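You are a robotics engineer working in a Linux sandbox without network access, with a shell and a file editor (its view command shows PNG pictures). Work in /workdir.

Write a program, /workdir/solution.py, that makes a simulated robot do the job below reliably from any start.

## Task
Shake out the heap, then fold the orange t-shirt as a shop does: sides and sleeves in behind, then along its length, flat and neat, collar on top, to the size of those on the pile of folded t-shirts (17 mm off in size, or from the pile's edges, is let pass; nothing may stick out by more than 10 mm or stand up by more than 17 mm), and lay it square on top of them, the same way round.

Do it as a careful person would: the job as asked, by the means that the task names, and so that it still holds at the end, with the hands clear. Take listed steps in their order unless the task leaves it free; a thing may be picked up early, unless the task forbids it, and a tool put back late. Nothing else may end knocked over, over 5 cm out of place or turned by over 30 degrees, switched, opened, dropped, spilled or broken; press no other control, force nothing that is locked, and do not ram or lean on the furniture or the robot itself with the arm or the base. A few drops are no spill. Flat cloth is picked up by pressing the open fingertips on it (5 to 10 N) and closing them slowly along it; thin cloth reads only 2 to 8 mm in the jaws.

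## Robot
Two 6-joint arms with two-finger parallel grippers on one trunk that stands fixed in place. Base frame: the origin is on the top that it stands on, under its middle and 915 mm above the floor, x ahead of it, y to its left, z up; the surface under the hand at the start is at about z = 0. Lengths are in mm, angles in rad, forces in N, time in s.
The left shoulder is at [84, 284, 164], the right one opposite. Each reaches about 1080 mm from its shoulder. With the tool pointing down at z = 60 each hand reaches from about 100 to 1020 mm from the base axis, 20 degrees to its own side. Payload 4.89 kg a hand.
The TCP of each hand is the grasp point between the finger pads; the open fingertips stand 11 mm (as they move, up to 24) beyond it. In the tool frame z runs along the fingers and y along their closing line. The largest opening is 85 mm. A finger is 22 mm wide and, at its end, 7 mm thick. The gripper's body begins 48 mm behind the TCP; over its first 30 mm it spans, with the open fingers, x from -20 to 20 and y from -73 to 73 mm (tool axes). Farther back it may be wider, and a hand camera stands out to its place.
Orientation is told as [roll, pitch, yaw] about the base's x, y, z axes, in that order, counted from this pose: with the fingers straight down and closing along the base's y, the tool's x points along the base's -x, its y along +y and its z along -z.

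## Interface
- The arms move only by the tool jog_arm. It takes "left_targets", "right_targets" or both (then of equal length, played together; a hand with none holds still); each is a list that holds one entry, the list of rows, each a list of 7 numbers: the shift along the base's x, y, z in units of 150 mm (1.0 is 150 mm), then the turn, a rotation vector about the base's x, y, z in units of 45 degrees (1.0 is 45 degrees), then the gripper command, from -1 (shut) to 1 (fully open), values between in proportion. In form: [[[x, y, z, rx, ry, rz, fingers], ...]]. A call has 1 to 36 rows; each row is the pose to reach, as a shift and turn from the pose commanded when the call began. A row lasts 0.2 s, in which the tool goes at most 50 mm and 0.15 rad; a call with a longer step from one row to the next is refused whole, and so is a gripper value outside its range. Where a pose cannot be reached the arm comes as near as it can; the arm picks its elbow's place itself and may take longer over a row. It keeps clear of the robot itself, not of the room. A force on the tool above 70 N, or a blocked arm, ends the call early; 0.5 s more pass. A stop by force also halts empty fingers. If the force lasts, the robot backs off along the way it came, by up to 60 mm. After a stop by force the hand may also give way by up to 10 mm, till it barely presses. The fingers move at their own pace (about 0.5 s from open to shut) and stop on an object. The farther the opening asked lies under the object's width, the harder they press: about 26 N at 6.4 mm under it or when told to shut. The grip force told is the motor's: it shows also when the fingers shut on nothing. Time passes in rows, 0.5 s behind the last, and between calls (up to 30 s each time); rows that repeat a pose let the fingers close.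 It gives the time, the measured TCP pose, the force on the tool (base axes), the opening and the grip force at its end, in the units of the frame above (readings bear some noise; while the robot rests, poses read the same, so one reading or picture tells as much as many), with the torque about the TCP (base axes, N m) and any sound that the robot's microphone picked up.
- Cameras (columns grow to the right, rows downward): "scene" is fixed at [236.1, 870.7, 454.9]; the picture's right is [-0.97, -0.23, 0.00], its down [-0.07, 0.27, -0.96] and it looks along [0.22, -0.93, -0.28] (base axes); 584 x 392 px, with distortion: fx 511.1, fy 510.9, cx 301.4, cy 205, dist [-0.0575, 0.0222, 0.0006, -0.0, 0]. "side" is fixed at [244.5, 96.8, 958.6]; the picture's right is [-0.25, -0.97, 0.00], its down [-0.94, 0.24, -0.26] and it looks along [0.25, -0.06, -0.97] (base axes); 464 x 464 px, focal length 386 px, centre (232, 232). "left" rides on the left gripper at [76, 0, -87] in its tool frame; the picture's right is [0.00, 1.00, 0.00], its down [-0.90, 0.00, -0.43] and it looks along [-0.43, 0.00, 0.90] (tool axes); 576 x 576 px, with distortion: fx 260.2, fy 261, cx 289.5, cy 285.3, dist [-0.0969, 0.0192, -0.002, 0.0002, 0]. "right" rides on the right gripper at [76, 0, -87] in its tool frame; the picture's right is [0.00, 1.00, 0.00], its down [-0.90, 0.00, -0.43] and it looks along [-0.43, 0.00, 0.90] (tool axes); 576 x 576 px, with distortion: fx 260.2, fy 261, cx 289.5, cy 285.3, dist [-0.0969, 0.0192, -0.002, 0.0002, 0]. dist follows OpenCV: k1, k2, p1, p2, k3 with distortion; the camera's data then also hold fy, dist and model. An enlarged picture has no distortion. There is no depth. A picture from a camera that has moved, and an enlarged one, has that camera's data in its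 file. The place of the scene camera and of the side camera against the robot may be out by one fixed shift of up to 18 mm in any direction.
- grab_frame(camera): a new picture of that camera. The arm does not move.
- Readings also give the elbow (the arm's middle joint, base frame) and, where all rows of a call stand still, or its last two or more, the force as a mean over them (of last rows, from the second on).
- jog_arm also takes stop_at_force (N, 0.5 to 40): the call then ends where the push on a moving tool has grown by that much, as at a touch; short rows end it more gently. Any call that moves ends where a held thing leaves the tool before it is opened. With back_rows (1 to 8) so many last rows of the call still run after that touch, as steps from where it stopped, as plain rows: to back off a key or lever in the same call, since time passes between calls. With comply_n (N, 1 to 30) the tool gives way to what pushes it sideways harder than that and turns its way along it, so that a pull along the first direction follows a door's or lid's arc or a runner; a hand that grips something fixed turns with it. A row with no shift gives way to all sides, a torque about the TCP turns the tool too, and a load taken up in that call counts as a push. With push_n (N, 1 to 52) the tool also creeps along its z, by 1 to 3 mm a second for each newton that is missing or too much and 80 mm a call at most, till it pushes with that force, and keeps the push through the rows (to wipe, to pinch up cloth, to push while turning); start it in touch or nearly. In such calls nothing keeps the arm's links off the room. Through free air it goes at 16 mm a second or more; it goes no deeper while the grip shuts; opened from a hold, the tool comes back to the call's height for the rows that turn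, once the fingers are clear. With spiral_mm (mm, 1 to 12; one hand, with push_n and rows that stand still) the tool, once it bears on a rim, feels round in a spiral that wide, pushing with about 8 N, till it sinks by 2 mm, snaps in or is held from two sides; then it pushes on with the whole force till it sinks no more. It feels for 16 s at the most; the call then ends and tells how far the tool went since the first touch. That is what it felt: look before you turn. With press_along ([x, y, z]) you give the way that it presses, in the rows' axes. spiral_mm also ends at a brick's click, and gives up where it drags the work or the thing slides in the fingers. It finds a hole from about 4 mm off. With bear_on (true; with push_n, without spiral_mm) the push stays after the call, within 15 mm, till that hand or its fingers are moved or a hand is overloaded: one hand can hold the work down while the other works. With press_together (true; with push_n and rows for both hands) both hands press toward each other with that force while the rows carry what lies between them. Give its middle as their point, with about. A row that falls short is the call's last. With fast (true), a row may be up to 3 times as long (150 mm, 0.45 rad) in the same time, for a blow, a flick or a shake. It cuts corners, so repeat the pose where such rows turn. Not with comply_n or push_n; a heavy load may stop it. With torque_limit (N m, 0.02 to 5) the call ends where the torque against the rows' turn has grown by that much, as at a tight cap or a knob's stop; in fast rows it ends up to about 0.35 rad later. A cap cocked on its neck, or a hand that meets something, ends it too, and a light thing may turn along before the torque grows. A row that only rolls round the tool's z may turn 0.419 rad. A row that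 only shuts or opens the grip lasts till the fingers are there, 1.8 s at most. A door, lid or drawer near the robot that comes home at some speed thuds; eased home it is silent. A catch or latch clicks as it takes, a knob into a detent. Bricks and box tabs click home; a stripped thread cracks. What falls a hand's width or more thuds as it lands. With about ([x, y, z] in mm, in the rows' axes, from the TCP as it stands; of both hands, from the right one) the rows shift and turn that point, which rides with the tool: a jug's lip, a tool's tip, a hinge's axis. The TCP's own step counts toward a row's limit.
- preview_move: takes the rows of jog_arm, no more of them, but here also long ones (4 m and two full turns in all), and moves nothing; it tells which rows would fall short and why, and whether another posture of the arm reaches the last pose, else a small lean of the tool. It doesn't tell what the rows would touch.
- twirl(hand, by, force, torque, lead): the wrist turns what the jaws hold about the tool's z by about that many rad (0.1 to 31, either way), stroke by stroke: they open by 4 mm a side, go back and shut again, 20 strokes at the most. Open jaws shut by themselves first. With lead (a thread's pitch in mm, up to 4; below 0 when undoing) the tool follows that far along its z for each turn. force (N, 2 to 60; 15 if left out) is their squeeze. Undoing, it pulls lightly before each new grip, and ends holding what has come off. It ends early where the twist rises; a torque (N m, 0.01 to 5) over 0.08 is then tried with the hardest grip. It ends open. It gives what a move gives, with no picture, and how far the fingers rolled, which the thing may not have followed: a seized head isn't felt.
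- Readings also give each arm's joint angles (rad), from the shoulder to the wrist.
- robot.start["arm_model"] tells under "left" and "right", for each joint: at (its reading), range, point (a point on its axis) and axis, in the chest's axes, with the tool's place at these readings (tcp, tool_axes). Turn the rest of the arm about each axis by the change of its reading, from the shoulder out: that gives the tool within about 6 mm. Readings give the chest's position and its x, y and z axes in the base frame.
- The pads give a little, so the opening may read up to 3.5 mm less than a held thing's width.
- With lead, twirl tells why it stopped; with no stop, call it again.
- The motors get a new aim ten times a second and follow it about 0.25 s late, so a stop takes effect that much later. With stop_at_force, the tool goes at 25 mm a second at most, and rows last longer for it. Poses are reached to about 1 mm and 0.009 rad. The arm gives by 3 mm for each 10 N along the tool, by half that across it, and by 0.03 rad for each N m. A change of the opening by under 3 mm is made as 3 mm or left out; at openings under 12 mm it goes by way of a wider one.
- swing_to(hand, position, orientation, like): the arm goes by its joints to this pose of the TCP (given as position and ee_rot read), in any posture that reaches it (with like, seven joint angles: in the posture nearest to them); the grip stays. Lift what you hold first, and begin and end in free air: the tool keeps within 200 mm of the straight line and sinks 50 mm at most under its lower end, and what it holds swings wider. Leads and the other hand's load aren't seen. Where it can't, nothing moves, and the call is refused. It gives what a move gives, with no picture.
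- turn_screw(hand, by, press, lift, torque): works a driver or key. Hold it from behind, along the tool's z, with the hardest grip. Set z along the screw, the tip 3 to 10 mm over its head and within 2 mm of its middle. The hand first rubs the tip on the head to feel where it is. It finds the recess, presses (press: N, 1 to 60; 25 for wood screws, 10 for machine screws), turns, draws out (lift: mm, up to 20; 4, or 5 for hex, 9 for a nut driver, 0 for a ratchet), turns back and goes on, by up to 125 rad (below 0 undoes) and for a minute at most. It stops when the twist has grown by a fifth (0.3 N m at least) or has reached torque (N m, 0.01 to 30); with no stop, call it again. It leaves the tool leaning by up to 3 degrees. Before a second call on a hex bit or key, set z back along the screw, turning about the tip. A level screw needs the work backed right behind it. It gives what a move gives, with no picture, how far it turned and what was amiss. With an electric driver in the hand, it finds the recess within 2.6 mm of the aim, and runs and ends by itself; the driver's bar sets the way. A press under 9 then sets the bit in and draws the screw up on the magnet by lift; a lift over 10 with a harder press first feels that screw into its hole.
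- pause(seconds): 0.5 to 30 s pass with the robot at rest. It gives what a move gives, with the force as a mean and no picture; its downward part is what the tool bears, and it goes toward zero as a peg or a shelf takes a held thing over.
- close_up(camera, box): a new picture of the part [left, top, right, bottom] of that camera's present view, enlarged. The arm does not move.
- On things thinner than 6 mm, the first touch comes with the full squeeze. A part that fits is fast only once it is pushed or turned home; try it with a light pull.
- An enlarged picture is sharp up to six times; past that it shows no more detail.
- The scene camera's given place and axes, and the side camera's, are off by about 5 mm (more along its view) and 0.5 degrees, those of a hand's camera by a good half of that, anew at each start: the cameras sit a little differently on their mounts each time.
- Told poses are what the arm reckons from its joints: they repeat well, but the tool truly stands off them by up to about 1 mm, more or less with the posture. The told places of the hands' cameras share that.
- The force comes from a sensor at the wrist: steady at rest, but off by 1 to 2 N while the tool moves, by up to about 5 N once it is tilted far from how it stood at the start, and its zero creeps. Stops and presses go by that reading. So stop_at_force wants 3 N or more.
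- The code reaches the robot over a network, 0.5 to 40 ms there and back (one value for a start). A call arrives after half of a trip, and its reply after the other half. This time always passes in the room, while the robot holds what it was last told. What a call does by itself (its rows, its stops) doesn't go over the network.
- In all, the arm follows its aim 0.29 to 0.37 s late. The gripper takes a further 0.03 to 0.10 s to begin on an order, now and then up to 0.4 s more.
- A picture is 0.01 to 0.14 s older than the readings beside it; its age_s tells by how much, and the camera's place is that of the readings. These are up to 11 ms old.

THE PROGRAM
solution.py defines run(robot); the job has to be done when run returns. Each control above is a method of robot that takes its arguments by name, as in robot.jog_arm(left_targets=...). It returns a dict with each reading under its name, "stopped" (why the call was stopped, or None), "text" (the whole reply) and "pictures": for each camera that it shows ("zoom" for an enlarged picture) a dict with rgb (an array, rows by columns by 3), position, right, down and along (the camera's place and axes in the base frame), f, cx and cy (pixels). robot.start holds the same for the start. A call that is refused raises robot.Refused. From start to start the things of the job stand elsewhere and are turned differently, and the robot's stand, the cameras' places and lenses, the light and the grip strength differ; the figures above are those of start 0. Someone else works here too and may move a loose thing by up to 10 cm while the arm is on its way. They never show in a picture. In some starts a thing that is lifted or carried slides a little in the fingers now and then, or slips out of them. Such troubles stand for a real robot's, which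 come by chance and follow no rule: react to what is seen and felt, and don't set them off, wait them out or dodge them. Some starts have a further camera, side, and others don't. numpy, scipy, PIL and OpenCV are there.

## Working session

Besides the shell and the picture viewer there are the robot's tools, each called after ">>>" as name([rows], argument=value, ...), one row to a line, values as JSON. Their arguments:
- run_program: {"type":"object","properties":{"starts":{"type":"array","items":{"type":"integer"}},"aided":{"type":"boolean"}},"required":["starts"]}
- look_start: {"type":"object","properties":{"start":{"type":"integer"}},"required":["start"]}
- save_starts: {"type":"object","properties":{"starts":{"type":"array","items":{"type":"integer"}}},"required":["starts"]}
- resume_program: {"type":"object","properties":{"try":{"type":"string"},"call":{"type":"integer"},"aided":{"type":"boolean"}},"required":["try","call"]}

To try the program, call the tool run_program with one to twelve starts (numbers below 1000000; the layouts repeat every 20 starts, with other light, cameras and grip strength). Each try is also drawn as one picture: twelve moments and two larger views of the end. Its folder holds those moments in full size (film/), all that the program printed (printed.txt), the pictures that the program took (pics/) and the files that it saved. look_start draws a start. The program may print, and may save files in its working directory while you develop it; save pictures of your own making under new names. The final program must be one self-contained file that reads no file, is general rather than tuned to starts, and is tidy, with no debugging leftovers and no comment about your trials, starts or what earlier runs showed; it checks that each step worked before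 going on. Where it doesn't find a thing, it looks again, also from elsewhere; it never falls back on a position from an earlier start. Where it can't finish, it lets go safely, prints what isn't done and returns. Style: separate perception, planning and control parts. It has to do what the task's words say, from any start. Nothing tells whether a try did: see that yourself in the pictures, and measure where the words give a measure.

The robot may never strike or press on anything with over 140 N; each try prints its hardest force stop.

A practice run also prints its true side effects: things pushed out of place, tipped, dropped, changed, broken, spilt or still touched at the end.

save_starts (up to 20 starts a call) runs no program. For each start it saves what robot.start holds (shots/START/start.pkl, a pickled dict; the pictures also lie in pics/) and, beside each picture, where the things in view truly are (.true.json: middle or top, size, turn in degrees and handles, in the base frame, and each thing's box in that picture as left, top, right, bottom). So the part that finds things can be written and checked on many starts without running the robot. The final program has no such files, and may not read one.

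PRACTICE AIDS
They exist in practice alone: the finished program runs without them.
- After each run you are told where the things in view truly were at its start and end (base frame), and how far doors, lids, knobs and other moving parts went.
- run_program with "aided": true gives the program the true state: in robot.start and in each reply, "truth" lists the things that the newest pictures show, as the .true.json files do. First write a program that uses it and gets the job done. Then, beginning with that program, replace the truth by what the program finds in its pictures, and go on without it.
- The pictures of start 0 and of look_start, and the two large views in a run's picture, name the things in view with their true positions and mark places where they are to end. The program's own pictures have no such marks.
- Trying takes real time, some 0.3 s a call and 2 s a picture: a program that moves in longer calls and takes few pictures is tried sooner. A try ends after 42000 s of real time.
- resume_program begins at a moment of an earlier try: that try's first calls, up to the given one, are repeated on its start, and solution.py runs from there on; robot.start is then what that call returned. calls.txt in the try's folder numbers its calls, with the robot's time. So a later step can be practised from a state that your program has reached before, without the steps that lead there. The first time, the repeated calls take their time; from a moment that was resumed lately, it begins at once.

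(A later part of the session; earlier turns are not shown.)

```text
truly, at the end (base frame, mm): orange t-shirt middle [369.0, 60.0, 6.0], its own corners (two of the hem, then the upper outer ends) [[492.0, -137.0, 2.0], [231.0, -149.0, 2.0], [144.0, 187.0, 7.0], [521.0, 88.0, 27.0]], the middle of its top edge [380.0, 218.0, 32.0], 84% lying open; walnut middle [668.0, 274.0, 14.0], turned -103.0 degrees; walnut middle [687.0, 206.0, 14.0], turned -50.0 degrees; salad spinner crank middle [580.0, 375.0, 69.0], turned to -0.0 degrees (shut 0.0, open 360.0); walnut middle [701.0, 148.0, 14.0], turned -4.0 degrees; folded green t-shirt middle [270.0, 547.0, 10.0], turned -86.0 degrees; salad spinner middle [580.0, 522.0, 70.0], turned -90.0 degrees; nutcracker middle [828.0, 275.0, 37.0], turned -2.0 degrees; salad spinner basket middle [580.0, 530.0, 63.0], turned to -0.0 degrees (shut 0.0, open 90.0); salad spinner lid middle [578.0, 530.0, 148.0], turned to -0.0 degrees (shut 0.0, open 100.0); sealed box of foil sheets middle [765.0, -100.0, 45.0], turned -76.0 degrees; nutcracker lever middle [833.0, 378.0, 245.0], turned to 85.0 degrees (shut 0.0, open 85.0); paper towel roll middle [800.0, 505.0, 140.0], turned 1.0 degrees; folded blue t-shirt middle [345.0, 664.0, 25.0], turned -85.0 degrees
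truly, parts that move: salad spinner lid turns from 0 (shut) to 100 (open) degrees: -0 at the start, -0 to -0 on the way, -0 at the end; salad spinner crank turns from 0 (shut) to 360 (open) degrees: -0 at the start, -0 to -0 on the way, -0 at the end; salad spinner basket turns from 0 (shut) to 90 (open) degrees: -0 at the start, -0 to -0 on the way, -0 at the end; nutcracker lever turns from 0 (shut) to 85 (open) degrees: 85 at the start, 85 to 85 on the way, 85 at the end; hand coffee mill crank turns from 0 (shut) to 360 (open) degrees: 0 at the start, 0 to 0 on the way, 0 at the end; hand coffee mill grounds drawer slides from 0 (shut) to 75 (open) mm: 0 at the start, 0 to 0 on the way, 0 at the end
Starting over: the length is off by 90 mm
Starting over: the arms cannot reach the shirt
Starting over: the arms cannot reach the shirt
error

start 49: the program ran to its end; ended at 225 s after 175 calls; force stops 0; side effects: none; picture: runs/024_start49/film.png
truly, at the start (base frame, mm): orange t-shirt middle [358.0, 80.0, 35.0], its own corners (two of the hem, then the upper outer ends) [[402.0, 73.0, 1.0], [352.0, 53.0, 2.0], [242.0, 71.0, 1.0], [398.0, 138.0, 1.0]], the middle of its top edge [329.0, 81.0, 56.0], 18% lying open; salad spinner lid middle [578.0, 530.0, 148.0], turned to -0.0 degrees (shut 0.0, open 100.0); salad spinner basket middle [580.0, 530.0, 63.0], turned to 0.0 degrees (shut 0.0, open 90.0); nutcracker lever middle [816.0, 350.0, 245.0], turned to 85.0 degrees (shut 0.0, open 85.0); salad spinner middle [580.0, 522.0, 70.0], turned -90.0 degrees; salad spinner crank middle [580.0, 375.0, 69.0], turned to -0.0 degrees (shut 0.0, open 360.0); paper towel roll middle [805.0, 501.0, 140.0], turned -10.0 degrees; hand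 coffee mill crank middle [465.0, 810.0, 169.0], turned to 0.0 degrees (shut 0.0, open 360.0); walnut middle [684.0, 279.0, 14.0], turned -67.0 degrees; ramekin middle [582.0, -243.0, 23.0], turned -65.0 degrees; rinsed brussels sprout middle [781.0, 648.0, 16.0], turned 1.0 degrees; folded blue t-shirt middle [291.0, 510.0, 31.0], turned -96.0 degrees; rinsed brussels sprout middle [766.0, 708.0, 16.0], turned -25.0 degrees; walnut middle [687.0, 206.0, 14.0], turned -50.0 degrees; folded green t-shirt middle [292.0, 500.0, 10.0], turned -97.0 degrees; hand coffee mill middle [530.0, 810.0, 74.0], turned -90.0 degrees
truly, at the end (base frame, mm): orange t-shirt middle [278.0, 524.0, 54.0], its own corners (two of the hem, then the upper outer ends) [[355.0, 532.0, 62.0], [345.0, 464.0, 54.0], [267.0, 457.0, 53.0], [284.0, 593.0, 51.0]], the middle of its top edge [393.0, 505.0, 43.0], 27% lying open; hand coffee mill crank middle [465.0, 810.0, 169.0], turned to 0.0 degrees (shut 0.0, open 360.0); salad spinner lid middle [578.0, 530.0, 148.0], turned to -0.0 degrees (shut 0.0, open 100.0); lid middle [265.0, 760.0, 56.0], turned -90.0 degrees; folded blue t-shirt middle [289.0, 513.0, 31.0], turned -96.0 degrees; salad spinner basket middle [580.0, 530.0, 63.0], turned to 0.0 degrees (shut 0.0, open 90.0); salad spinner middle [580.0, 522.0, 70.0], turned -90.0 degrees; folded green t-shirt middle [290.0, 504.0, 10.0], turned -97.0 degrees; lid middle [280.0, 910.0, 119.0], turned -90.0 degrees; snap lid tub middle [265.0, 760.0, 29.0], turned -90.0 degrees; hand coffee mill middle [530.0, 810.0, 74.0], turned -90.0 degrees; hand coffee mill grounds drawer middle [502.0, 810.0, 35.0], slid to 0.0 (shut 0.0, open 75.0); salad spinner crank middle [580.0, 375.0, 69.0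], turned to -0.0 degrees (shut 0.0, open 360.0); preserving jar middle [280.0, 910.0, 62.0], turned -90.0 degrees
truly, parts that move: salad spinner lid turns from 0 (shut) to 100 (open) degrees: -0 at the start, -0 to -0 on the way, -0 at the end; salad spinner basket turns from 0 (shut) to 90 (open) degrees: 0 at the start, 0 to 0 on the way, 0 at the end; nutcracker lever turns from 0 (shut) to 85 (open) degrees: 85 at the start, 85 to 85 on the way, 85 at the end; salad spinner crank turns from 0 (shut) to 360 (open) degrees: -0 at the start, -0 to -0 on the way, -0 at the end; hand coffee mill crank turns from 0 (shut) to 360 (open) degrees: 0 at the start, 0 to 0 on the way, 0 at the end; hand coffee mill grounds drawer slides from 0 (shut) to 75 (open) mm: 0 at the start, 0 to 0 on the way, 0 at the end

start 50: the program ran to its end; ended at 239 s after 175 calls; force stops 0; side effects: none; picture: runs/024_start50/film.png
truly, at the start (base frame, mm): orange t-shirt middle [336.0, 83.0, 32.0], its own corners (two of the hem, then the upper outer ends) [[340.0, 4.0, 1.0], [332.0, 76.0, 1.0], [434.0, 132.0, 1.0], [259.0, 28.0, 1.0]], the middle of its top edge [358.0, 167.0, 5.0], 21% lying open; salad spinner lid middle [578.0, 530.0, 148.0], turned to -0.0 degrees (shut 0.0, open 100.0); salad spinner basket middle [580.0, 530.0, 63.0], turned to 0.0 degrees (shut 0.0, open 90.0); salad spinner middle [580.0, 522.0, 70.0], turned -90.0 degrees; salad spinner crank middle [580.0, 375.0, 69.0], turned to -0.0 degrees (shut 0.0, open 360.0); paper towel roll middle [817.0, 499.0, 140.0], turned -1.0 degrees; nutcracker lever middle [829.0, 372.0, 245.0], turned to 85.0 degrees (shut 0.0, open 85.0); rinsed brussels sprout middle [781.0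, 648.0, 16.0], turned 1.0 degrees; sealed box of foil sheets middle [765.0, -100.0, 45.0], turned -76.0 degrees; ramekin middle [586.0, -217.0, 23.0], turned -89.0 degrees; rinsed brussels sprout middle [760.0, 694.0, 16.0], turned 0.0 degrees; walnut middle [697.0, 273.0, 14.0], turned -78.0 degrees; folded blue t-shirt middle [304.0, 499.0, 31.0], turned -86.0 degrees; hand coffee mill middle [530.0, 810.0, 74.0], turned -90.0 degrees; walnut middle [706.0, 148.0, 14.0], turned -8.0 degrees; folded green t-shirt middle [309.0, 497.0, 10.0], turned -87.0 degrees
truly, at the end (base frame, mm): orange t-shirt middle [295.0, 498.0, 53.0], its own corners (two of the hem, then the upper outer ends) [[385.0, 529.0, 56.0], [376.0, 486.0, 61.0], [299.0, 435.0, 56.0], [310.0, 459.0, 61.0]], the middle of its top edge [398.0, 509.0, 45.0], 26% lying open; hand coffee mill crank middle [465.0, 810.0, 169.0], turned to 0.0 degrees (shut 0.0, open 360.0); salad spinner lid middle [578.0, 530.0, 148.0], turned to -0.0 degrees (shut 0.0, open 100.0); lid middle [265.0, 760.0, 56.0], turned -90.0 degrees; folded blue t-shirt middle [304.0, 499.0, 31.0], turned -85.0 degrees; salad spinner basket middle [580.0, 530.0, 63.0], turned to 0.0 degrees (shut 0.0, open 90.0); salad spinner middle [580.0, 522.0, 70.0], turned -90.0 degrees; folded green t-shirt middle [308.0, 497.0, 10.0], turned -87.0 degrees; lid middle [280.0, 910.0, 119.0], turned -90.0 degrees; snap lid tub middle [265.0, 760.0, 29.0], turned -90.0 degrees; hand coffee mill middle [530.0, 810.0, 74.0], turned -90.0 degrees; hand coffee mill grounds drawer middle [502.0, 810.0, 35.0], slid to 0.0 (shut 0.0, open 75.0); salad spinner crank middle [580.0, 375.0, 69.0], turned to -0.0 degrees (shut 0.0, open 360.0); preserving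 jar middle [280.0, 910.0, 62.0], turned -90.0 degrees
truly, parts that move: salad spinner lid turns from 0 (shut) to 100 (open) degrees: -0 at the start, -0 to -0 on the way, -0 at the end; salad spinner basket turns from 0 (shut) to 90 (open) degrees: 0 at the start, 0 to 0 on the way, 0 at the end; salad spinner crank turns from 0 (shut) to 360 (open) degrees: -0 at the start, -0 to -0 on the way, -0 at the end; nutcracker lever turns from 0 (shut) to 85 (open) degrees: 85 at the start, 85 to 85 on the way, 85 at the end; hand coffee mill crank turns from 0 (shut) to 360 (open) degrees: 0 at the start, 0 to 0 on the way, 0 at the end; hand coffee mill grounds drawer slides from 0 (shut) to 75 (open) mm: 0 at the start, 0 to 0 on the way, 0 at the end

start 51: the program ran to its end; ended at 278 s after 195 calls; force stops 0; side effects: none; picture: runs/024_start51/film.png
truly, at the start (base frame, mm): orange t-shirt middle [358.0, 80.0, 35.0], its own corners (two of the hem, then the upper outer ends) [[402.0, 73.0, 1.0], [352.0, 53.0, 2.0], [242.0, 71.0, 1.0], [398.0, 138.0, 1.0]], the middle of its top edge [329.0, 81.0, 56.0], 18% lying open; salad spinner lid middle [578.0, 530.0, 148.0], turned to -0.0 degrees (shut 0.0, open 100.0); ramekin middle [569.0, -214.0, 23.0], turned -85.0 degrees; salad spinner crank middle [580.0, 375.0, 69.0], turned to -0.0 degrees (shut 0.0, open 360.0); nutcracker lever middle [819.0, 367.0, 245.0], turned to 85.0 degrees (shut 0.0, open 85.0); salad spinner basket middle [580.0, 530.0, 63.0], turned to 0.0 degrees (shut 0.0, open 90.0); salad spinner middle [580.0, 522.0, 70.0], turned -90.0 degrees; sealed box of foil sheets middle [765.0, -100.0, 45.0], turned -76.0 degrees; paper towel roll middle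 [832.0, 502.0, 140.0], turned -1.0 degrees; walnut middle [698.0, 286.0, 14.0], turned -73.0 degrees; walnut middle [666.0, 214.0, 14.0], turned -40.0 degrees; folded blue t-shirt middle [283.0, 502.0, 31.0], turned -100.0 degrees; folded green t-shirt middle [284.0, 491.0, 10.0], turned -101.0 degrees; nutcracker middle [817.0, 264.0, 37.0], turned -1.0 degrees
truly, at the end (base frame, mm): orange t-shirt middle [278.0, 501.0, 53.0], its own corners (two of the hem, then the upper outer ends) [[362.0, 506.0, 56.0], [341.0, 459.0, 54.0], [274.0, 439.0, 51.0], [313.0, 450.0, 62.0]], the middle of its top edge [388.0, 477.0, 43.0], 28% lying open; hand coffee mill crank middle [465.0, 810.0, 169.0], turned to 0.0 degrees (shut 0.0, open 360.0); salad spinner lid middle [578.0, 530.0, 148.0], turned to -0.0 degrees (shut 0.0, open 100.0); lid middle [265.0, 760.0, 56.0], turned -90.0 degrees; folded blue t-shirt middle [286.0, 503.0, 31.0], turned -102.0 degrees; salad spinner basket middle [580.0, 530.0, 63.0], turned to 0.0 degrees (shut 0.0, open 90.0); salad spinner middle [580.0, 522.0, 70.0], turned -90.0 degrees; lid middle [280.0, 910.0, 119.0], turned -90.0 degrees; folded green t-shirt middle [286.0, 493.0, 10.0], turned -103.0 degrees; snap lid tub middle [265.0, 760.0, 29.0], turned -90.0 degrees; hand coffee mill middle [530.0, 810.0, 74.0], turned -90.0 degrees; hand coffee mill grounds drawer middle [502.0, 810.0, 35.0], slid to 0.0 (shut 0.0, open 75.0); salad spinner crank middle [580.0, 375.0, 69.0], turned to -0.0 degrees (shut 0.0, open 360.0); preserving jar middle [280.0, 910.0, 62.0], turned -90.0 degrees
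truly, parts that move: salad spinner lid turns from 0 (shut) to 100 (open) degrees: -0 at the start, -0 to -0 on the way, -0 at the end; salad spinner crank turns from 0 (shut) to 360 (open) degrees: -0 at the start, -0 to -0 on the way, -0 at the end; nutcracker lever turns from 0 (shut) to 85 (open) degrees: 85 at the start, 85 to 85 on the way, 85 at the end; salad spinner basket turns from 0 (shut) to 90 (open) degrees: 0 at the start, 0 to 0 on the way, 0 at the end; hand coffee mill crank turns from 0 (shut) to 360 (open) degrees: 0 at the start, 0 to 0 on the way, 0 at the end; hand coffee mill grounds drawer slides from 0 (shut) to 75 (open) mm: 0 at the start, 0 to 0 on the way, 0 at the end

start 53: the program ran to its end; ended at 478 s after 332 calls; force stops 0; side effects: none; picture: runs/024_start53/film.png
truly, at the start (base frame, mm): orange t-shirt middle [336.0, 83.0, 32.0], its own corners (two of the hem, then the upper outer ends) [[340.0, 4.0, 1.0], [332.0, 76.0, 1.0], [434.0, 132.0, 1.0], [259.0, 28.0, 1.0]], the middle of its top edge [358.0, 167.0, 5.0], 21% lying open; salad spinner lid middle [578.0, 530.0, 148.0], turned to -0.0 degrees (shut 0.0, open 100.0); salad spinner basket middle [580.0, 530.0, 63.0], turned to 0.0 degrees (shut 0.0, open 90.0); salad spinner middle [580.0, 522.0, 70.0], turned -90.0 degrees; paper towel roll middle [800.0, 485.0, 140.0], turned -2.0 degrees; salad spinner crank middle [580.0, 375.0, 69.0], turned to -0.0 degrees (shut 0.0, open 360.0); nutcracker lever middle [810.0, 358.0, 245.0], turned to 85.0 degrees (shut 0.0, open 85.0); rinsed brussels sprout middle [770.0, 599.0, 16.0], turned -12.0 degrees; ramekin middle [552.0, -221.0, 23.0], turned -81.0 degrees; rinsed brussels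 sprout middle [731.0, 680.0, 16.0], turned -1.0 degrees; rinsed brussels sprout middle [781.0, 648.0, 16.0], turned 1.0 degrees; walnut middle [675.0, 123.0, 14.0], turned -18.0 degrees; hand coffee mill middle [530.0, 810.0, 74.0], turned -90.0 degrees; walnut middle [684.0, 271.0, 14.0], turned -82.0 degrees; sealed box of foil sheets middle [765.0, -100.0, 45.0], turned -76.0 degrees; folded blue t-shirt middle [296.0, 527.0, 31.0], turned -106.0 degrees
truly, at the end (base frame, mm): orange t-shirt middle [285.0, 530.0, 54.0], its own corners (two of the hem, then the upper outer ends) [[370.0, 524.0, 58.0], [354.0, 482.0, 54.0], [278.0, 468.0, 53.0], [304.0, 577.0, 51.0]], the middle of its top edge [398.0, 507.0, 43.0], 29% lying open; hand coffee mill crank middle [465.0, 810.0, 169.0], turned to 0.0 degrees (shut 0.0, open 360.0); salad spinner lid middle [578.0, 530.0, 148.0], turned to -0.0 degrees (shut 0.0, open 100.0); lid middle [265.0, 760.0, 56.0], turned -90.0 degrees; folded blue t-shirt middle [297.0, 528.0, 31.0], turned -108.0 degrees; salad spinner basket middle [580.0, 530.0, 63.0], turned to 0.0 degrees (shut 0.0, open 90.0); folded green t-shirt middle [296.0, 522.0, 10.0], turned -109.0 degrees; salad spinner middle [580.0, 522.0, 70.0], turned -90.0 degrees; lid middle [280.0, 910.0, 119.0], turned -90.0 degrees; snap lid tub middle [265.0, 760.0, 29.0], turned -90.0 degrees; hand coffee mill middle [530.0, 810.0, 74.0], turned -90.0 degrees; hand coffee mill grounds drawer middle [502.0, 810.0, 35.0], slid to 0.0 (shut 0.0, open 75.0); salad spinner crank middle [580.0, 375.0, 69.0], turned to -0.0 degrees (shut 0.0, open 360.0); preserving jar middle [280.0, 910.0, 62.0], turned -90.0 degrees
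truly, parts that move: salad spinner lid turns from 0 (shut) to 100 (open) degrees: -0 at the start, -0 to -0 on the way, -0 at the end; salad spinner basket turns from 0 (shut) to 90 (open) degrees: 0 at the start, 0 to 0 on the way, 0 at the end; salad spinner crank turns from 0 (shut) to 360 (open) degrees: -0 at the start, -0 to -0 on the way, -0 at the end; nutcracker lever turns from 0 (shut) to 85 (open) degrees: 85 at the start, 85 to 85 on the way, 85 at the end; hand coffee mill crank turns from 0 (shut) to 360 (open) degrees: 0 at the start, 0 to 0 on the way, 0 at the end; hand coffee mill grounds drawer slides from 0 (shut) to 75 (open) mm: 0 at the start, 0 to 0 on the way, 0 at the end
Starting over: the arms have no room for a move

start 55: the program ran to its end; ended at 673 s after 451 calls; force stops 0; side effects: child tee is still touched; picture: runs/024_start55/film.png
truly, at the start (base frame, mm): orange t-shirt middle [354.0, 77.0, 32.0], its own corners (two of the hem, then the upper outer ends) [[350.0, 156.0, 1.0], [358.0, 84.0, 1.0], [256.0, 28.0, 1.0], [431.0, 132.0, 1.0]], the middle of its top edge [332.0, -7.0, 5.0], 21% lying open; nutcracker lever middle [834.0, 361.0, 245.0], turned to 85.0 degrees (shut 0.0, open 85.0); salad spinner lid middle [578.0, 530.0, 148.0], turned to -0.0 degrees (shut 0.0, open 100.0); salad spinner crank middle [580.0, 375.0, 69.0], turned to -0.0 degrees (shut 0.0, open 360.0); ramekin middle [584.0, -208.0, 23.0], turned -97.0 degrees; sealed box of foil sheets middle [765.0, -100.0, 45.0], turned -76.0 degrees; salad spinner basket middle [580.0, 530.0, 63.0], turned to 0.0 degrees (shut 0.0, open 90.0); salad spinner middle [580.0, 522.0, 70.0], turned -90.0 degrees; paper towel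 roll middle [846.0, 499.0, 140.0], turned 1.0 degrees; walnut middle [664.0, 280.0, 14.0], turned -88.0 degrees; walnut middle [670.0, 211.0, 14.0], turned -55.0 degrees; walnut middle [674.0, 145.0, 14.0], turned -11.0 degrees; nutcracker middle [826.0, 259.0, 37.0], turned -4.0 degrees
truly, at the end (base frame, mm): orange t-shirt middle [323.0, 43.0, 273.0], its own corners (two of the hem, then the upper outer ends) [[333.0, 199.0, 492.0], [336.0, -94.0, 498.0], [304.0, -90.0, 138.0], [363.0, 242.0, 156.0]], the middle of its top edge [284.0, 39.0, 71.0], 16% lying open
truly, parts that move: nutcracker lever turns from 0 (shut) to 85 (open) degrees: 85 at the start, 85 to 85 on the way, 85 at the end; salad spinner lid turns from 0 (shut) to 100 (open) degrees: -0 at the start, -0 to -0 on the way, -0 at the end; salad spinner crank turns from 0 (shut) to 360 (open) degrees: -0 at the start, -0 to -0 on the way, -0 at the end; salad spinner basket turns from 0 (shut) to 90 (open) degrees: 0 at the start, 0 to 0 on the way, 0 at the end; hand coffee mill crank turns from 0 (shut) to 360 (open) degrees: 0 at the start, 0 to 0 on the way, 0 at the end; hand coffee mill grounds drawer slides from 0 (shut) to 75 (open) mm: 0 at the start, 0 to 0 on the way, 0 at the end
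Starting over: the width is off by 12 mm
error

start 56: the program ran to its end; ended at 395 s after 281 calls; force stops 0; side effects: none; picture: runs/024_start56/film.png
truly, at the start (base frame, mm): orange t-shirt middle [354.0, 77.0, 32.0], its own corners (two of the hem, then the upper outer ends) [[350.0, 156.0, 1.0], [358.0, 84.0, 1.0], [256.0, 28.0, 1.0], [431.0, 132.0, 1.0]], the middle of its top edge [332.0, -7.0, 5.0], 21% lying open; nutcracker lever middle [822.0, 363.0, 245.0], turned to 85.0 degrees (shut 0.0, open 85.0); salad spinner lid middle [578.0, 530.0, 148.0], turned to -0.0 degrees (shut 0.0, open 100.0); salad spinner crank middle [580.0, 375.0, 69.0], turned to -0.0 degrees (shut 0.0, open 360.0); paper towel roll middle [808.0, 501.0, 140.0], turned 2.0 degrees; ramekin middle [575.0, -257.0, 23.0], turned -84.0 degrees; salad spinner basket middle [580.0, 530.0, 63.0], turned to 0.0 degrees (shut 0.0, open 90.0); salad spinner middle [580.0, 522.0, 70.0], turned -90.0 degrees; sealed box of foil sheets middle [765.0, -100.0, 45.0], turned -76.0 degrees; walnut middle [664.0, 290.0, 14.0], turned -97.0 degrees; walnut middle [678.0, 212.0, 14.0], turned -16.0 degrees; nutcracker middle [822.0, 260.0, 37.0], turned 0.0 degrees; walnut middle [691.0, 154.0, 14.0], turned -8.0 degrees; rinsed brussels sprout middle [783.0, 637.0, 16.0], turned 0.0 degrees
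truly, at the end (base frame, mm): orange t-shirt middle [265.0, 527.0, 54.0], its own corners (two of the hem, then the upper outer ends) [[329.0, 581.0, 52.0], [342.0, 530.0, 56.0], [294.0, 464.0, 50.0], [249.0, 556.0, 53.0]], the middle of its top edge [372.0, 553.0, 43.0], 28% lying open; hand coffee mill crank middle [465.0, 810.0, 169.0], turned to 0.0 degrees (shut 0.0, open 360.0); salad spinner lid middle [578.0, 530.0, 148.0], turned to -0.0 degrees (shut 0.0, open 100.0); lid middle [265.0, 760.0, 56.0], turned -90.0 degrees; folded blue t-shirt middle [279.0, 533.0, 31.0], turned -67.0 degrees; salad spinner basket middle [580.0, 530.0, 63.0], turned to 0.0 degrees (shut 0.0, open 90.0); folded green t-shirt middle [282.0, 528.0, 10.0], turned -68.0 degrees; salad spinner middle [580.0, 522.0, 70.0], turned -90.0 degrees; lid middle [280.0, 910.0, 119.0], turned -90.0 degrees; snap lid tub middle [265.0, 760.0, 29.0], turned -90.0 degrees; hand coffee mill middle [530.0, 810.0, 74.0], turned -90.0 degrees; hand coffee mill grounds drawer middle [502.0, 810.0, 35.0], slid to 0.0 (shut 0.0, open 75.0); salad spinner crank middle [580.0, 375.0, 69.0], turned to -0.0 degrees (shut 0.0, open 360.0); preserving jar middle [280.0, 910.0, 62.0], turned -90.0 degrees
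truly, parts that move: nutcracker lever turns from 0 (shut) to 85 (open) degrees: 85 at the start, 85 to 85 on the way, 85 at the end; salad spinner lid turns from 0 (shut) to 100 (open) degrees: -0 at the start, -0 to -0 on the way, -0 at the end; salad spinner crank turns from 0 (shut) to 360 (open) degrees: -0 at the start, -0 to -0 on the way, -0 at the end; salad spinner basket turns from 0 (shut) to 90 (open) degrees: 0 at the start, 0 to 0 on the way, 0 at the end; hand coffee mill crank turns from 0 (shut) to 360 (open) degrees: 0 at the start, 0 to 0 on the way, 0 at the end; hand coffee mill grounds drawer slides from 0 (shut) to 75 (open) mm: 0 at the start, 0 to 0 on the way, 0 at the end; island bowl cabinet drawer slides from 0 (shut) to 420 (open) mm: 0 at the start, 0 to 0 on the way, 0 at the end

start 58: the program ran to its end; ended at 266 s after 192 calls; force stops 0; side effects: none; picture: runs/024_start58/film.png
truly, at the start (base frame, mm): orange t-shirt middle [358.0, 80.0, 35.0], its own corners (two of the hem, then the upper outer ends) [[402.0, 73.0, 1.0], [352.0, 53.0, 2.0], [242.0, 70.0, 1.0], [398.0, 138.0, 1.0]], the middle of its top edge [329.0, 81.0, 56.0], 18% lying open; salad spinner crank middle [580.0, 375.0, 69.0], turned to -0.0 degrees (shut 0.0, open 360.0); salad spinner lid middle [578.0, 530.0, 148.0], turned to -0.0 degrees (shut 0.0, open 100.0); nutcracker lever middle [809.0, 369.0, 245.0], turned to 85.0 degrees (shut 0.0, open 85.0); salad spinner middle [580.0, 522.0, 70.0], turned -90.0 degrees; salad spinner basket middle [580.0, 530.0, 63.0], turned to 0.0 degrees (shut 0.0, open 90.0); walnut middle [655.0, 289.0, 14.0], turned -113.0 degrees; ramekin middle [560.0, -274.0, 23.0], turned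 -110.0 degrees; sealed box of foil sheets middle [765.0, -100.0, 45.0], turned -76.0 degrees; walnut middle [661.0, 210.0, 14.0], turned -84.0 degrees; paper towel roll middle [818.0, 503.0, 140.0], turned 7.0 degrees; walnut middle [674.0, 129.0, 14.0], turned 3.0 degrees; folded blue t-shirt middle [285.0, 510.0, 31.0], turned -77.0 degrees; folded green t-shirt middle [290.0, 511.0, 10.0], turned -78.0 degrees; nutcracker middle [819.0, 266.0, 37.0], turned 5.0 degrees
truly, at the end (base frame, mm): orange t-shirt middle [339.0, 27.0, 4.0], its own corners (two of the hem, then the upper outer ends) [[540.0, 207.0, 10.0], [580.0, -110.0, 10.0], [266.0, -182.0, 1.0], [209.0, 254.0, 12.0]], the middle of its top edge [143.0, 5.0, 2.0], 96% lying open
truly, parts that move: salad spinner crank turns from 0 (shut) to 360 (open) degrees: -0 at the start, -0 to -0 on the way, -0 at the end; salad spinner lid turns from 0 (shut) to 100 (open) degrees: -0 at the start, -0 to -0 on the way, -0 at the end; nutcracker lever turns from 0 (shut) to 85 (open) degrees: 85 at the start, 85 to 85 on the way, 85 at the end; salad spinner basket turns from 0 (shut) to 90 (open) degrees: 0 at the start, 0 to 0 on the way, 0 at the end; hand coffee mill crank turns from 0 (shut) to 360 (open) degrees: 0 at the start, 0 to 0 on the way, 0 at the end; hand coffee mill grounds drawer slides from 0 (shut) to 75 (open) mm: 0 at the start, 0 to 0 on the way, 0 at the end
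Starting over: the shirt sticks out over the pile by 11 mm
Starting over: the arms cannot reach the shirt
Starting over: the arms cannot reach the shirt
Starting over: the arms cannot reach the shirt
Starting over: the arms cannot reach the shirt
Not done: the arms cannot reach the shirt

start 59: the program ran to its end; ended at 739 s after 455 calls; force stops 0; side effects: spinner lid was changed; picture: runs/024_start59/film.png
truly, at the start (base frame, mm): orange t-shirt middle [336.0, 83.0, 32.0], its own corners (two of the hem, then the upper outer ends) [[340.0, 4.0, 1.0], [332.0, 76.0, 1.0], [434.0, 132.0, 1.0], [259.0, 28.0, 1.0]], the middle of its top edge [358.0, 167.0, 5.0], 21% lying open; salad spinner lid middle [578.0, 530.0, 148.0], turned to -0.0 degrees (shut 0.0, open 100.0); nutcracker lever middle [815.0, 386.0, 245.0], turned to 85.0 degrees (shut 0.0, open 85.0); paper towel roll middle [800.0, 510.0, 140.0], turned 0.0 degrees; salad spinner crank middle [580.0, 375.0, 69.0], turned to -0.0 degrees (shut 0.0, open 360.0); salad spinner basket middle [580.0, 530.0, 63.0], turned to 0.0 degrees (shut 0.0, open 90.0); salad spinner middle [580.0, 522.0, 70.0], turned -90.0 degrees; walnut middle [659.0, 290.0, 14.0], turned -104.0 degrees; ramekin middle [591.0, -251.0, 23.0], turned -84.0 degrees; walnut middle [673.0, 216.0, 14.0], turned -50.0 degrees; nutcracker middle [811.0, 283.0, 37.0], turned -2.0 degrees; rinsed brussels sprout middle [786.0, 641.0, 16.0], turned -3.0 degrees; sealed box of foil sheets middle [765.0, -100.0, 45.0], turned -76.0 degrees
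truly, at the end (base frame, mm): orange t-shirt middle [470.0, 36.0, 14.0], its own corners (two of the hem, then the upper outer ends) [[556.0, 56.0, 15.0], [562.0, 15.0, 14.0], [476.0, -33.0, 9.0], [488.0, 26.0, 23.0]], the middle of its top edge [579.0, 45.0, 2.0], 27% lying open; walnut middle [678.0, 128.0, 14.0], turned -14.0 degrees; walnut middle [673.0, 216.0, 14.0], turned -50.0 degrees; sealed box of foil sheets middle [765.0, -100.0, 45.0], turned -76.0 degrees; walnut middle [659.0, 290.0, 14.0], turned -104.0 degrees; ramekin middle [591.0, -251.0, 23.0], turned -84.0 degrees; salad spinner crank middle [619.0, 355.0, 69.0], turned to 0.0 degrees (shut 0.0, open 360.0); nutcracker middle [811.0, 283.0, 37.0], turned -2.0 degrees; salad spinner middle [576.0, 496.0, 70.0], turned -73.0 degrees; salad spinner basket middle [574.0, 504.0, 63.0], turned to 4.5 degrees (shut 0.0, open 90.0); nutcracker lever middle [815.0, 386.0, 245.0], turned to 85.0 degrees (shut 0.0, open 85.0); salad spinner lid middle [579.0, 505.0, 187.0], turned to 17.9 degrees (shut 0.0, open 100.0); paper towel roll middle [800.0, 510.0, 140.0], turned 0.0 degrees
truly, parts that move: salad spinner lid turns from 0 (shut) to 100 (open) degrees: -0 at the start, -0 to 17.9 on the way, 17.9 at the end; nutcracker lever turns from 0 (shut) to 85 (open) degrees: 85 at the start, 85 to 85 on the way, 85 at the end; salad spinner crank turns from 0 (shut) to 360 (open) degrees: -0 at the start, -0 to -0 on the way, 0 at the end; salad spinner basket turns from 0 (shut) to 90 (open) degrees: 0 at the start, 0 to 4.5 on the way, 4.5 at the end; hand coffee mill crank turns from 0 (shut) to 360 (open) degrees: 0 at the start, 0 to 0 on the way, 0 at the end; hand coffee mill grounds drawer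 slides from 0 (shut) to 75 (open) mm: 0 at the start, 0 to 0 on the way, 0 at the end
Starting over: the length is off by 16 mm
Starting over: the arms have no way to a place
error
```

```bash
cd /workdir
cat dev/ov.sh; sh dev/ov.sh 024 900
```

```text
#!/bin/sh
# overview of a batch: ov.sh RUN
for d in /workdir/runs/$1_start*; do echo "== ${d##*start}: $(head -1 $d/log.txt | cut -c1-100)"; grep -E '^  v|SETBACK|no plan|Traceback' $d/log.txt | cut -c1-90 | sed 's/^ *v[0-9]* s[0-9]* //' | tr '\n' '|' | cut -c1-${2:-700}; echo; done
== 41: pile [311. 588.] 23.7 189 232 32.0 [([306.0, 584.0, 31.0], 23.0, 0), ([302.0, 539.0, 10.0], 3.0, 0)]
v1  Dangle|v2  h320 -2 [-1  0]|v3 m654 b197 f0 h394 124 [0 1]|v4 m954 b10 f0 h416 98 [1 0]|v5 m1374 b9 f0 side 1 89 Fold|v6  side -1 91 Fold|v7 strip 178 x 436 r4 Fold|v8 packet 180 x 222 r2 d10|v9 laid 184 x 225 r3 d11 o[8,-18,1,2] 3|SETBACK the shirt is short of the pile's edge by 18 mm|SETBACK the shirt is not in view|v10  Dangle|v11 m318 b163 f0 Dangle|v12  Dangle|v13  h320 4 [-1  0]|v14 m306 b108 f0 Dangle|v15  h320 -8 [-1  0]|    no plan|v16 m396 b147 f1 Dangle|v17  h320 -3 [-1  0]|v18 m756 b157 f0 h380 33 [0 1]|v19 m894 b24 f0 h416 97 [1 0]|v20 m1158 b8 f0 h416 2 [1 0]|v21 m1170 b7 f0 h416 1 [1 0]|v22 m936 b14 f0 h416 0 [1 0]|v23 m900 b15 f0 h416 -0 [1 0]|v24 m1044 b11 f0 h416 -0 [1 0]|v25 m990 b16 f0 h380 81 [0 1]|v26 m1206 b17 f1 h416 -85 [1 0]|v27 m966 b27 f0 h416 1 [1 0]|v28 m1242 b9 f0 side 1 89 Fold|v29  side -1 90 Fold|v30 strip 180 x 440 r8 Fold|v31 packet 184 x 224 r2 d16

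== 44: pile [278. 534.] -12.3 189 228 40.0 [([284.0, 533.0, 31.0], -13.0, 0), ([283.0, 525.0, 10.0], -15.0,
v1  Dangle|v2  h320 8 [-1  0]|    no plan|v3 m426 b173 f0 Dangle|v4  h320 7 [-1  0]|v5 m606 b173 f0 h416 -30 [1 0]|v6 m1314 b4 f1 h416 72 [0 1]|v7 m1236 b6 f1 h416 106 [1 0]|v8 m1326 b9 f0 side 1 89 Fold|v9  side -1 84 Fold|v10 strip 187 x 444 r7 Fold|v11 packet 199 x 221 r3 d20|v12 laid 206 x 214 r2 d21 o[-4,-13,11,12] 1|SETBACK the width is off by 17 mm|SETBACK the shirt is not in view|v13  Dangle|v14  Dangle|v15  Dangle|v16  h320 2 [-1  0]|v17 m714 b155 f0 h416 6 [1 0]|v18 m1362 b5 f0 side 1 89 Fold|v19  side -1 93 Fold|v20 strip 172 x 438 r8 Fold|v21 packet 180 x 222 r4 d18|v22 laid 185 x 227 r5 d23 o[-3,-1,2,0] 0|v23 laid 184 x 228 r2 d15 o[-4,2,2,-1] -2|

== 46: pile [273. 502.] 0.2 188 229 32.0 [([270.0, 503.0, 31.0], 1.0, 0), ([272.0, 498.0, 10.0], -1.0, 0)]
v1  Dangle|v2  h320 9 [-1  0]|v3 m324 b167 f0 Dangle|v4  h320 1 [-1  0]|v5 m648 b193 f0 h389 -54 [0 1]|v6 m936 b29 f1 h416 -92 [1 0]|v7 m444 b44 f0 h389 75 [0 1]|v8 m606 b58 f1 h380 -0 [0 1]|v9 m810 b42 f1 h416 -88 [1 0]|v10 m816 b20 f0 h380 84 [0 1]|v11 m672 b26 f1 h416 -84 [1 0]|v12 m1008 b21 f0 h416 -4 [1 0]|v13 m918 b21 f0 h416 -2 [1 0]|v14 m720 b40 f0 h394 88 [0 1]|v15 m486 b46 f1 h416 -80 [1 0]|v16 m690 b31 f0 Dangle|v17  h320 -3 [-1  0]|v18 m534 b163 f0 h416 60 [1 0]|    no plan|v19 m450 b57 f0 Dangle|v20  h320 20 [-1  0]|v21 m576 b179 f1 h380 43 [0 1]|v22 m780 b23 f1 h380 -4 [0 1]|v23 m858 b15 f1 h416 -82 [1 0]|v24 m858 b16 f0 h389 80 [0 1]|v25 m594 b33 f1 h389 -13 [0 1]|SETBACK out of reach|SETBACK the shirt is not in view|v26 m636 b47 f1 h416 -84 [1 0]|v27 m534 b38 f0 h380 81 [0 1]|    no plan|v28 m552 b53 f1 Dangle|v29  h320 5 [-1  0]|SETBACK the shirt does not lie flat|v30 m7

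== 48: pile [360. 616.] -6.3 183 234 32.0 [([360.0, 621.0, 26.0], -4.0, 7), ([266.0, 514.0, 10.0], -5.0, 0)
v1  Dangle|v2  h320 -1 [-1  0]|v3 m528 b191 f0 h389 -54 [0 1]|v4 m828 b26 f1 h416 -84 [1 0]|v5 m924 b19 f0 h416 -4 [1 0]|v6 m972 b12 f0 h416 -0 [1 0]|v7 m1230 b12 f0 side 1 86 Fold|v8  side -1 88 Fold|v9 strip 179 x 445 r5 Fold|v10 packet 188 x 224 r4 d18|v11 laid 171 x 146 r47 d14 o[-12,-70,6,-17] 6|SETBACK the length is off by 90 mm|SETBACK the shirt is not in view|v12  Dangle|v13 m324 b159 f0 Dangle|v14  h320 4 [-1  0]|v15 m702 b143 f1 h416 132 [0 1]|v16 m894 b10 f1 h416 107 [1 0]|v17 m1098 b8 f0 h416 1 [1 0]|v18 m1164 b7 f0 h416 0 [1 0]|v19 m1206 b8 f0 side 1 86 Fold|v20  side -1 87 Fold|v21 strip 174 x 440 r10 Fold|v22 packet 181 x 223 r2 d12|    no plan|SETBACK the arms cannot reach the shirt|v23  Dangle|v24  Dangle|v25  h320 2 [-1  0]|v26 m342 b177 f0 Dangle|v27  h320 -1 [-1  0]|v28 m822 b132 f0 h416 1 [1 0]|v29 m1206 b7 f1 h416 73 [0 1]|v30 m1434 b7 f1 h416 107 [1 0]|v31 m924 b16

== 49: pile [294. 508.] -4.6 187 228 32.0 [([291.0, 510.0, 31.0], -6.0, 0), ([292.0, 500.0, 10.0], -7.0, 0)
v1  Dangle|v2  h320 7 [-1  0]|v3 m948 b112 f0 h416 3 [1 0]|v4 m1086 b11 f0 h416 2 [1 0]|v5 m1224 b7 f0 side 1 88 Fold|v6  side -1 90 Fold|v7 strip 172 x 435 r2 Fold|v8 packet 176 x 228 r1 d13|v9 laid 178 x 231 r3 d14 o[-4,8,6,-8] -2|v10 laid 177 x 230 r4 d13 o[-5,6,7,-10] -2|

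== 50: pile [305. 502.] 4.9 187 226 32.0 [([304.0, 499.0, 31.0], 4.0, 0), ([309.0, 497.0, 10.0], 3.0, 0)]
v1  Dangle|v2  h320 7 [-1  0]|v3 m780 b145 f0 h416 2 [1 0]|v4 m1158 b9 f0 h416 -1 [1 0]|v5 m1176 b7 f0 h416 -1 [1 0]|v6 m1314 b7 f0 side 1 88 Fold|v7  side -1 86 Fold|v8 strip 176 x 444 r5 Fold|v9 packet 179 x 227 r2 d14|v10 laid 179 x 219 r1 d10 o[-6,-4,-2,-4] 0|v11 laid 177 x 221 r2 d11 o[-6,-2,-3,-5] 0|

== 51: pile [285. 501.] -9.1 188 230 28.0 [([283.0, 502.0, 31.0], -10.0, 0), ([284.0, 491.0, 10.0], -11.0, 
v1  Dangle|v2  h320 13 [-1  0]|    no plan|v3 m966 b120 f0 Dangle|v4  h320 -3 [-1  0]|v5 m1020 b183 f0 h380 44 [0 1]|v6 m1248 b10 f0 h380 -0 [0 1]|v7 m1296 b11 f0 h416 97 [1 0]|v8 m1350 b12 f0 side 1 88 Fold|v9  side -1 91 Fold|v10 strip 178 x 435 r5 Fold|v11 packet 183 x 225 r2 d8|v12 laid 186 x 224 r2 d10 o[-1,-6,0,3] -1|v13 laid 185 x 225 r3 d9 o[-1,-5,-1,4] -2|

== 53: pile [293. 526.] -15.1 190 232 32.0 [([296.0, 527.0, 31.0], -16.0, 0), ([295.0, 521.0, 10.0], -18.0,
v1  Dangle|v2  h320 10 [-1  0]|v3 m762 b162 f0 h416 -4 [1 0]|v4 m1104 b10 f0 h416 1 [1 0]|v5 m1434 b7 f0 side 1 89 Fold|v6  side -1 89 Fold|v7 strip 185 x 440 r7 Fold|v8 packet 190 x 222 r0 d9|SETBACK the arms have no room for a move|v9  Dangle|v10  h320 9 [-1  0]|v11 m648 b141 f0 h416 -51 [1 0]|v12 m1218 b7 f1 h416 72 [0 1]|v13 m1230 b12 f1 h416 107 [1 0]|v14 m900 b21 f0 h416 -0 [1 0]|v15 m1038 b10 f0 h416 1 [1 0]|v16 m1110 b10 f0 h416 -2 [1 0]|v17 m1200 b4 f0 side 1 89 Fold|v18  side -1 91 Fold|v19 strip 184 x 440 r10 Fold|v20 packet 188 x 220 r6 d9|v21 laid 192 x 226 r2 d14 o[-7,-4,4,2] 0|v22 laid 190 x 229 r1 d14 o[-7,0,5,1] 2|

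== 55: pile [307. 526.] -0.0 188 230 28.0 [([305.0, 526.0, 31.0], -2.0, 0), ([306.0, 520.0, 10.0], -3.0, 0)
v1  Dangle|v2  h320 6 [-1  0]|v3 m870 b138 f0 h416 -2 [1 0]|v4 m1332 b5 f0 side 1 89 Fold|v5  side -1 93 Fold|v6 strip 174 x 436 r4 Fold|v7 packet 177 x 222 r3 d14|v8 laid 177 x 221 r3 d12 o[-1,-9,-5,-5] -1|v9 laid 176 x 220 r1 d13 o[-3,-7,-5,-5] -0|SETBACK the width is off by 12 mm|SETBACK the shirt is not in view|v10  Dangle|v11 m288 b184 f0 Dangle|v12  h320 -7 [-1  0]|v13 m360 b149 f0 Dangle|v14  h320 -5 [-1  0]|v15 m474 b146 f0 h416 67 [1 0]|v16 m528 b55 f0 h389 74 [0 1]|v17 m426 b53 f1 h389 7 [0 1]|v18 m486 b57 f1 h389 4 [0 1]|v19 m426 b53 f1 h416 -84 [1 0]|    no plan|v20 m570 b75 f0 Dangle|v21  h320 -0 [-1  0]|v22 m738 b159 f1 h380 -52 [0 1]|v23 m600 b64 f0 h389 20 [0 1]|v24 m1002 b49 f0 h394 -19 [0 1]|v25 m732 b97 f0 h394 2 [0 1]|v26 m708 b69 f0 h416 93 [1 0]|v27 m630 b76 f0 h389 78 [0 1]|v28 m306 b141 f1 Dangle|v29  h320 -5 [-1  0]|v30 m888 b169 f1 h394 33 [0 1]|v31 m816 b37 f1 

== 56: pile [278. 534.] 23.2 189 232 32.0 [([275.0, 532.0, 31.0], 23.0, 0), ([279.0, 527.0, 10.0], 21.0, 0)
v1  Dangle|v2  h320 1 [-1  0]|v3 m612 b193 f0 h380 -57 [0 1]|v4 m1038 b26 f1 h416 -81 [1 0]|v5 m1068 b19 f0 h416 -4 [1 0]|v6 m792 b45 f0 h394 87 [0 1]|v7 m354 b49 f1 Dangle|v8  h320 12 [-1  0]|v9 m840 b176 f0 h380 43 [0 1]|v10 m1068 b28 f0 h416 93 [1 0]|v11 m1128 b12 f0 h416 1 [1 0]|v12 m1344 b9 f0 side 1 89 Fold|v13  side -1 87 Fold|v14 strip 183 x 444 r3 Fold|v15 packet 188 x 229 r6 d22|v16 laid 191 x 232 r4 d22 o[-5,0,8,4] -3|v17 laid 189 x 233 r4 d24 o[-3,2,7,2] -2|

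== 58: pile [283. 509.] 14.0 189 230 28.0 [([285.0, 510.0, 31.0], 13.0, 0), ([290.0, 511.0, 10.0], 12.0, 0)
v1  Dangle|v2  h320 8 [-1  0]|v3 m984 b100 f0 h416 3 [1 0]|v4 m1290 b8 f0 side 1 89 Fold|v5  side -1 85 Fold|v6 strip 181 x 437 r8 Fold|v7 packet 189 x 220 r5 d11|v8 laid 192 x 220 r6 d8 o[-7,-2,2,11] 1|SETBACK the shirt sticks out over the pile by 11 mm|SETBACK the shirt is not in view|v9  Dangle|    no plan|v10 m384 b159 f1 Dangle|v11  h320 -0 [-1  0]|v12 m486 b191 f0 h394 18 [0 1]|v13 m594 b85 f0 h416 118 [1 0]|    no plan|SETBACK the arms cannot reach the shirt|    no plan|SETBACK the arms cannot reach the shirt|    no plan|SETBACK the arms cannot reach the shirt|    no plan|SETBACK the arms cannot reach the shirt|    no plan|SETBACK the arms cannot reach the shirt|

== 59: pile [293. 524.] -24.4 189 231 28.0 [([294.0, 524.0, 31.0], -25.0, 0), ([292.0, 524.0, 10.0], -27.0,
v1  Dangle|v2  h320 -2 [-1  0]|v3 m924 b125 f0 h416 1 [1 0]|v4 m1380 b10 f1 h416 73 [0 1]|v5 m1356 b9 f1 h416 107 [1 0]|    no plan|v6 m804 b49 f0 Dangle|v7  h320 2 [-1  0]|v8 m570 b202 f0 h394 133 [0 1]|v9 m960 b63 f1 h380 -2 [0 1]|v10 m1170 b7 f1 h416 -84 [1 0]|v11 m1080 b11 f0 h416 -0 [1 0]|v12 m1302 b10 f0 side 1 89 Fold|v13  side -1 92 Fold|v14 strip 180 x 443 r4 Fold|v15 packet 192 x 220 r2 d14|SETBACK-near 1|v16 packet 197 x 218 r3 d13|SETBACK-near 2|v17 packet 196 x 216 r4 d13|SETBACK the length is off by 16 mm|v18  Dangle|v19  Dangle|v20  h320 -14 [-1  0]|    no plan|v21 m720 b146 f1 Dangle|v22  h320 13 [-1  0]|v23 m846 b180 f1 h380 48 [0 1]|v24 m1038 b11 f1 h416 -88 [1 0]|v25 m1116 b19 f0 h416 -0 [1 0]|v26 m1266 b7 f0 side 1 89 Fold|v27  side -1 88 Fold|v28 strip 178 x 445 r5 Fold|v29 packet 181 x 222 r4 d8|SETBACK the arms have no way to a place|SETBACK the shirt is not in vie
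```

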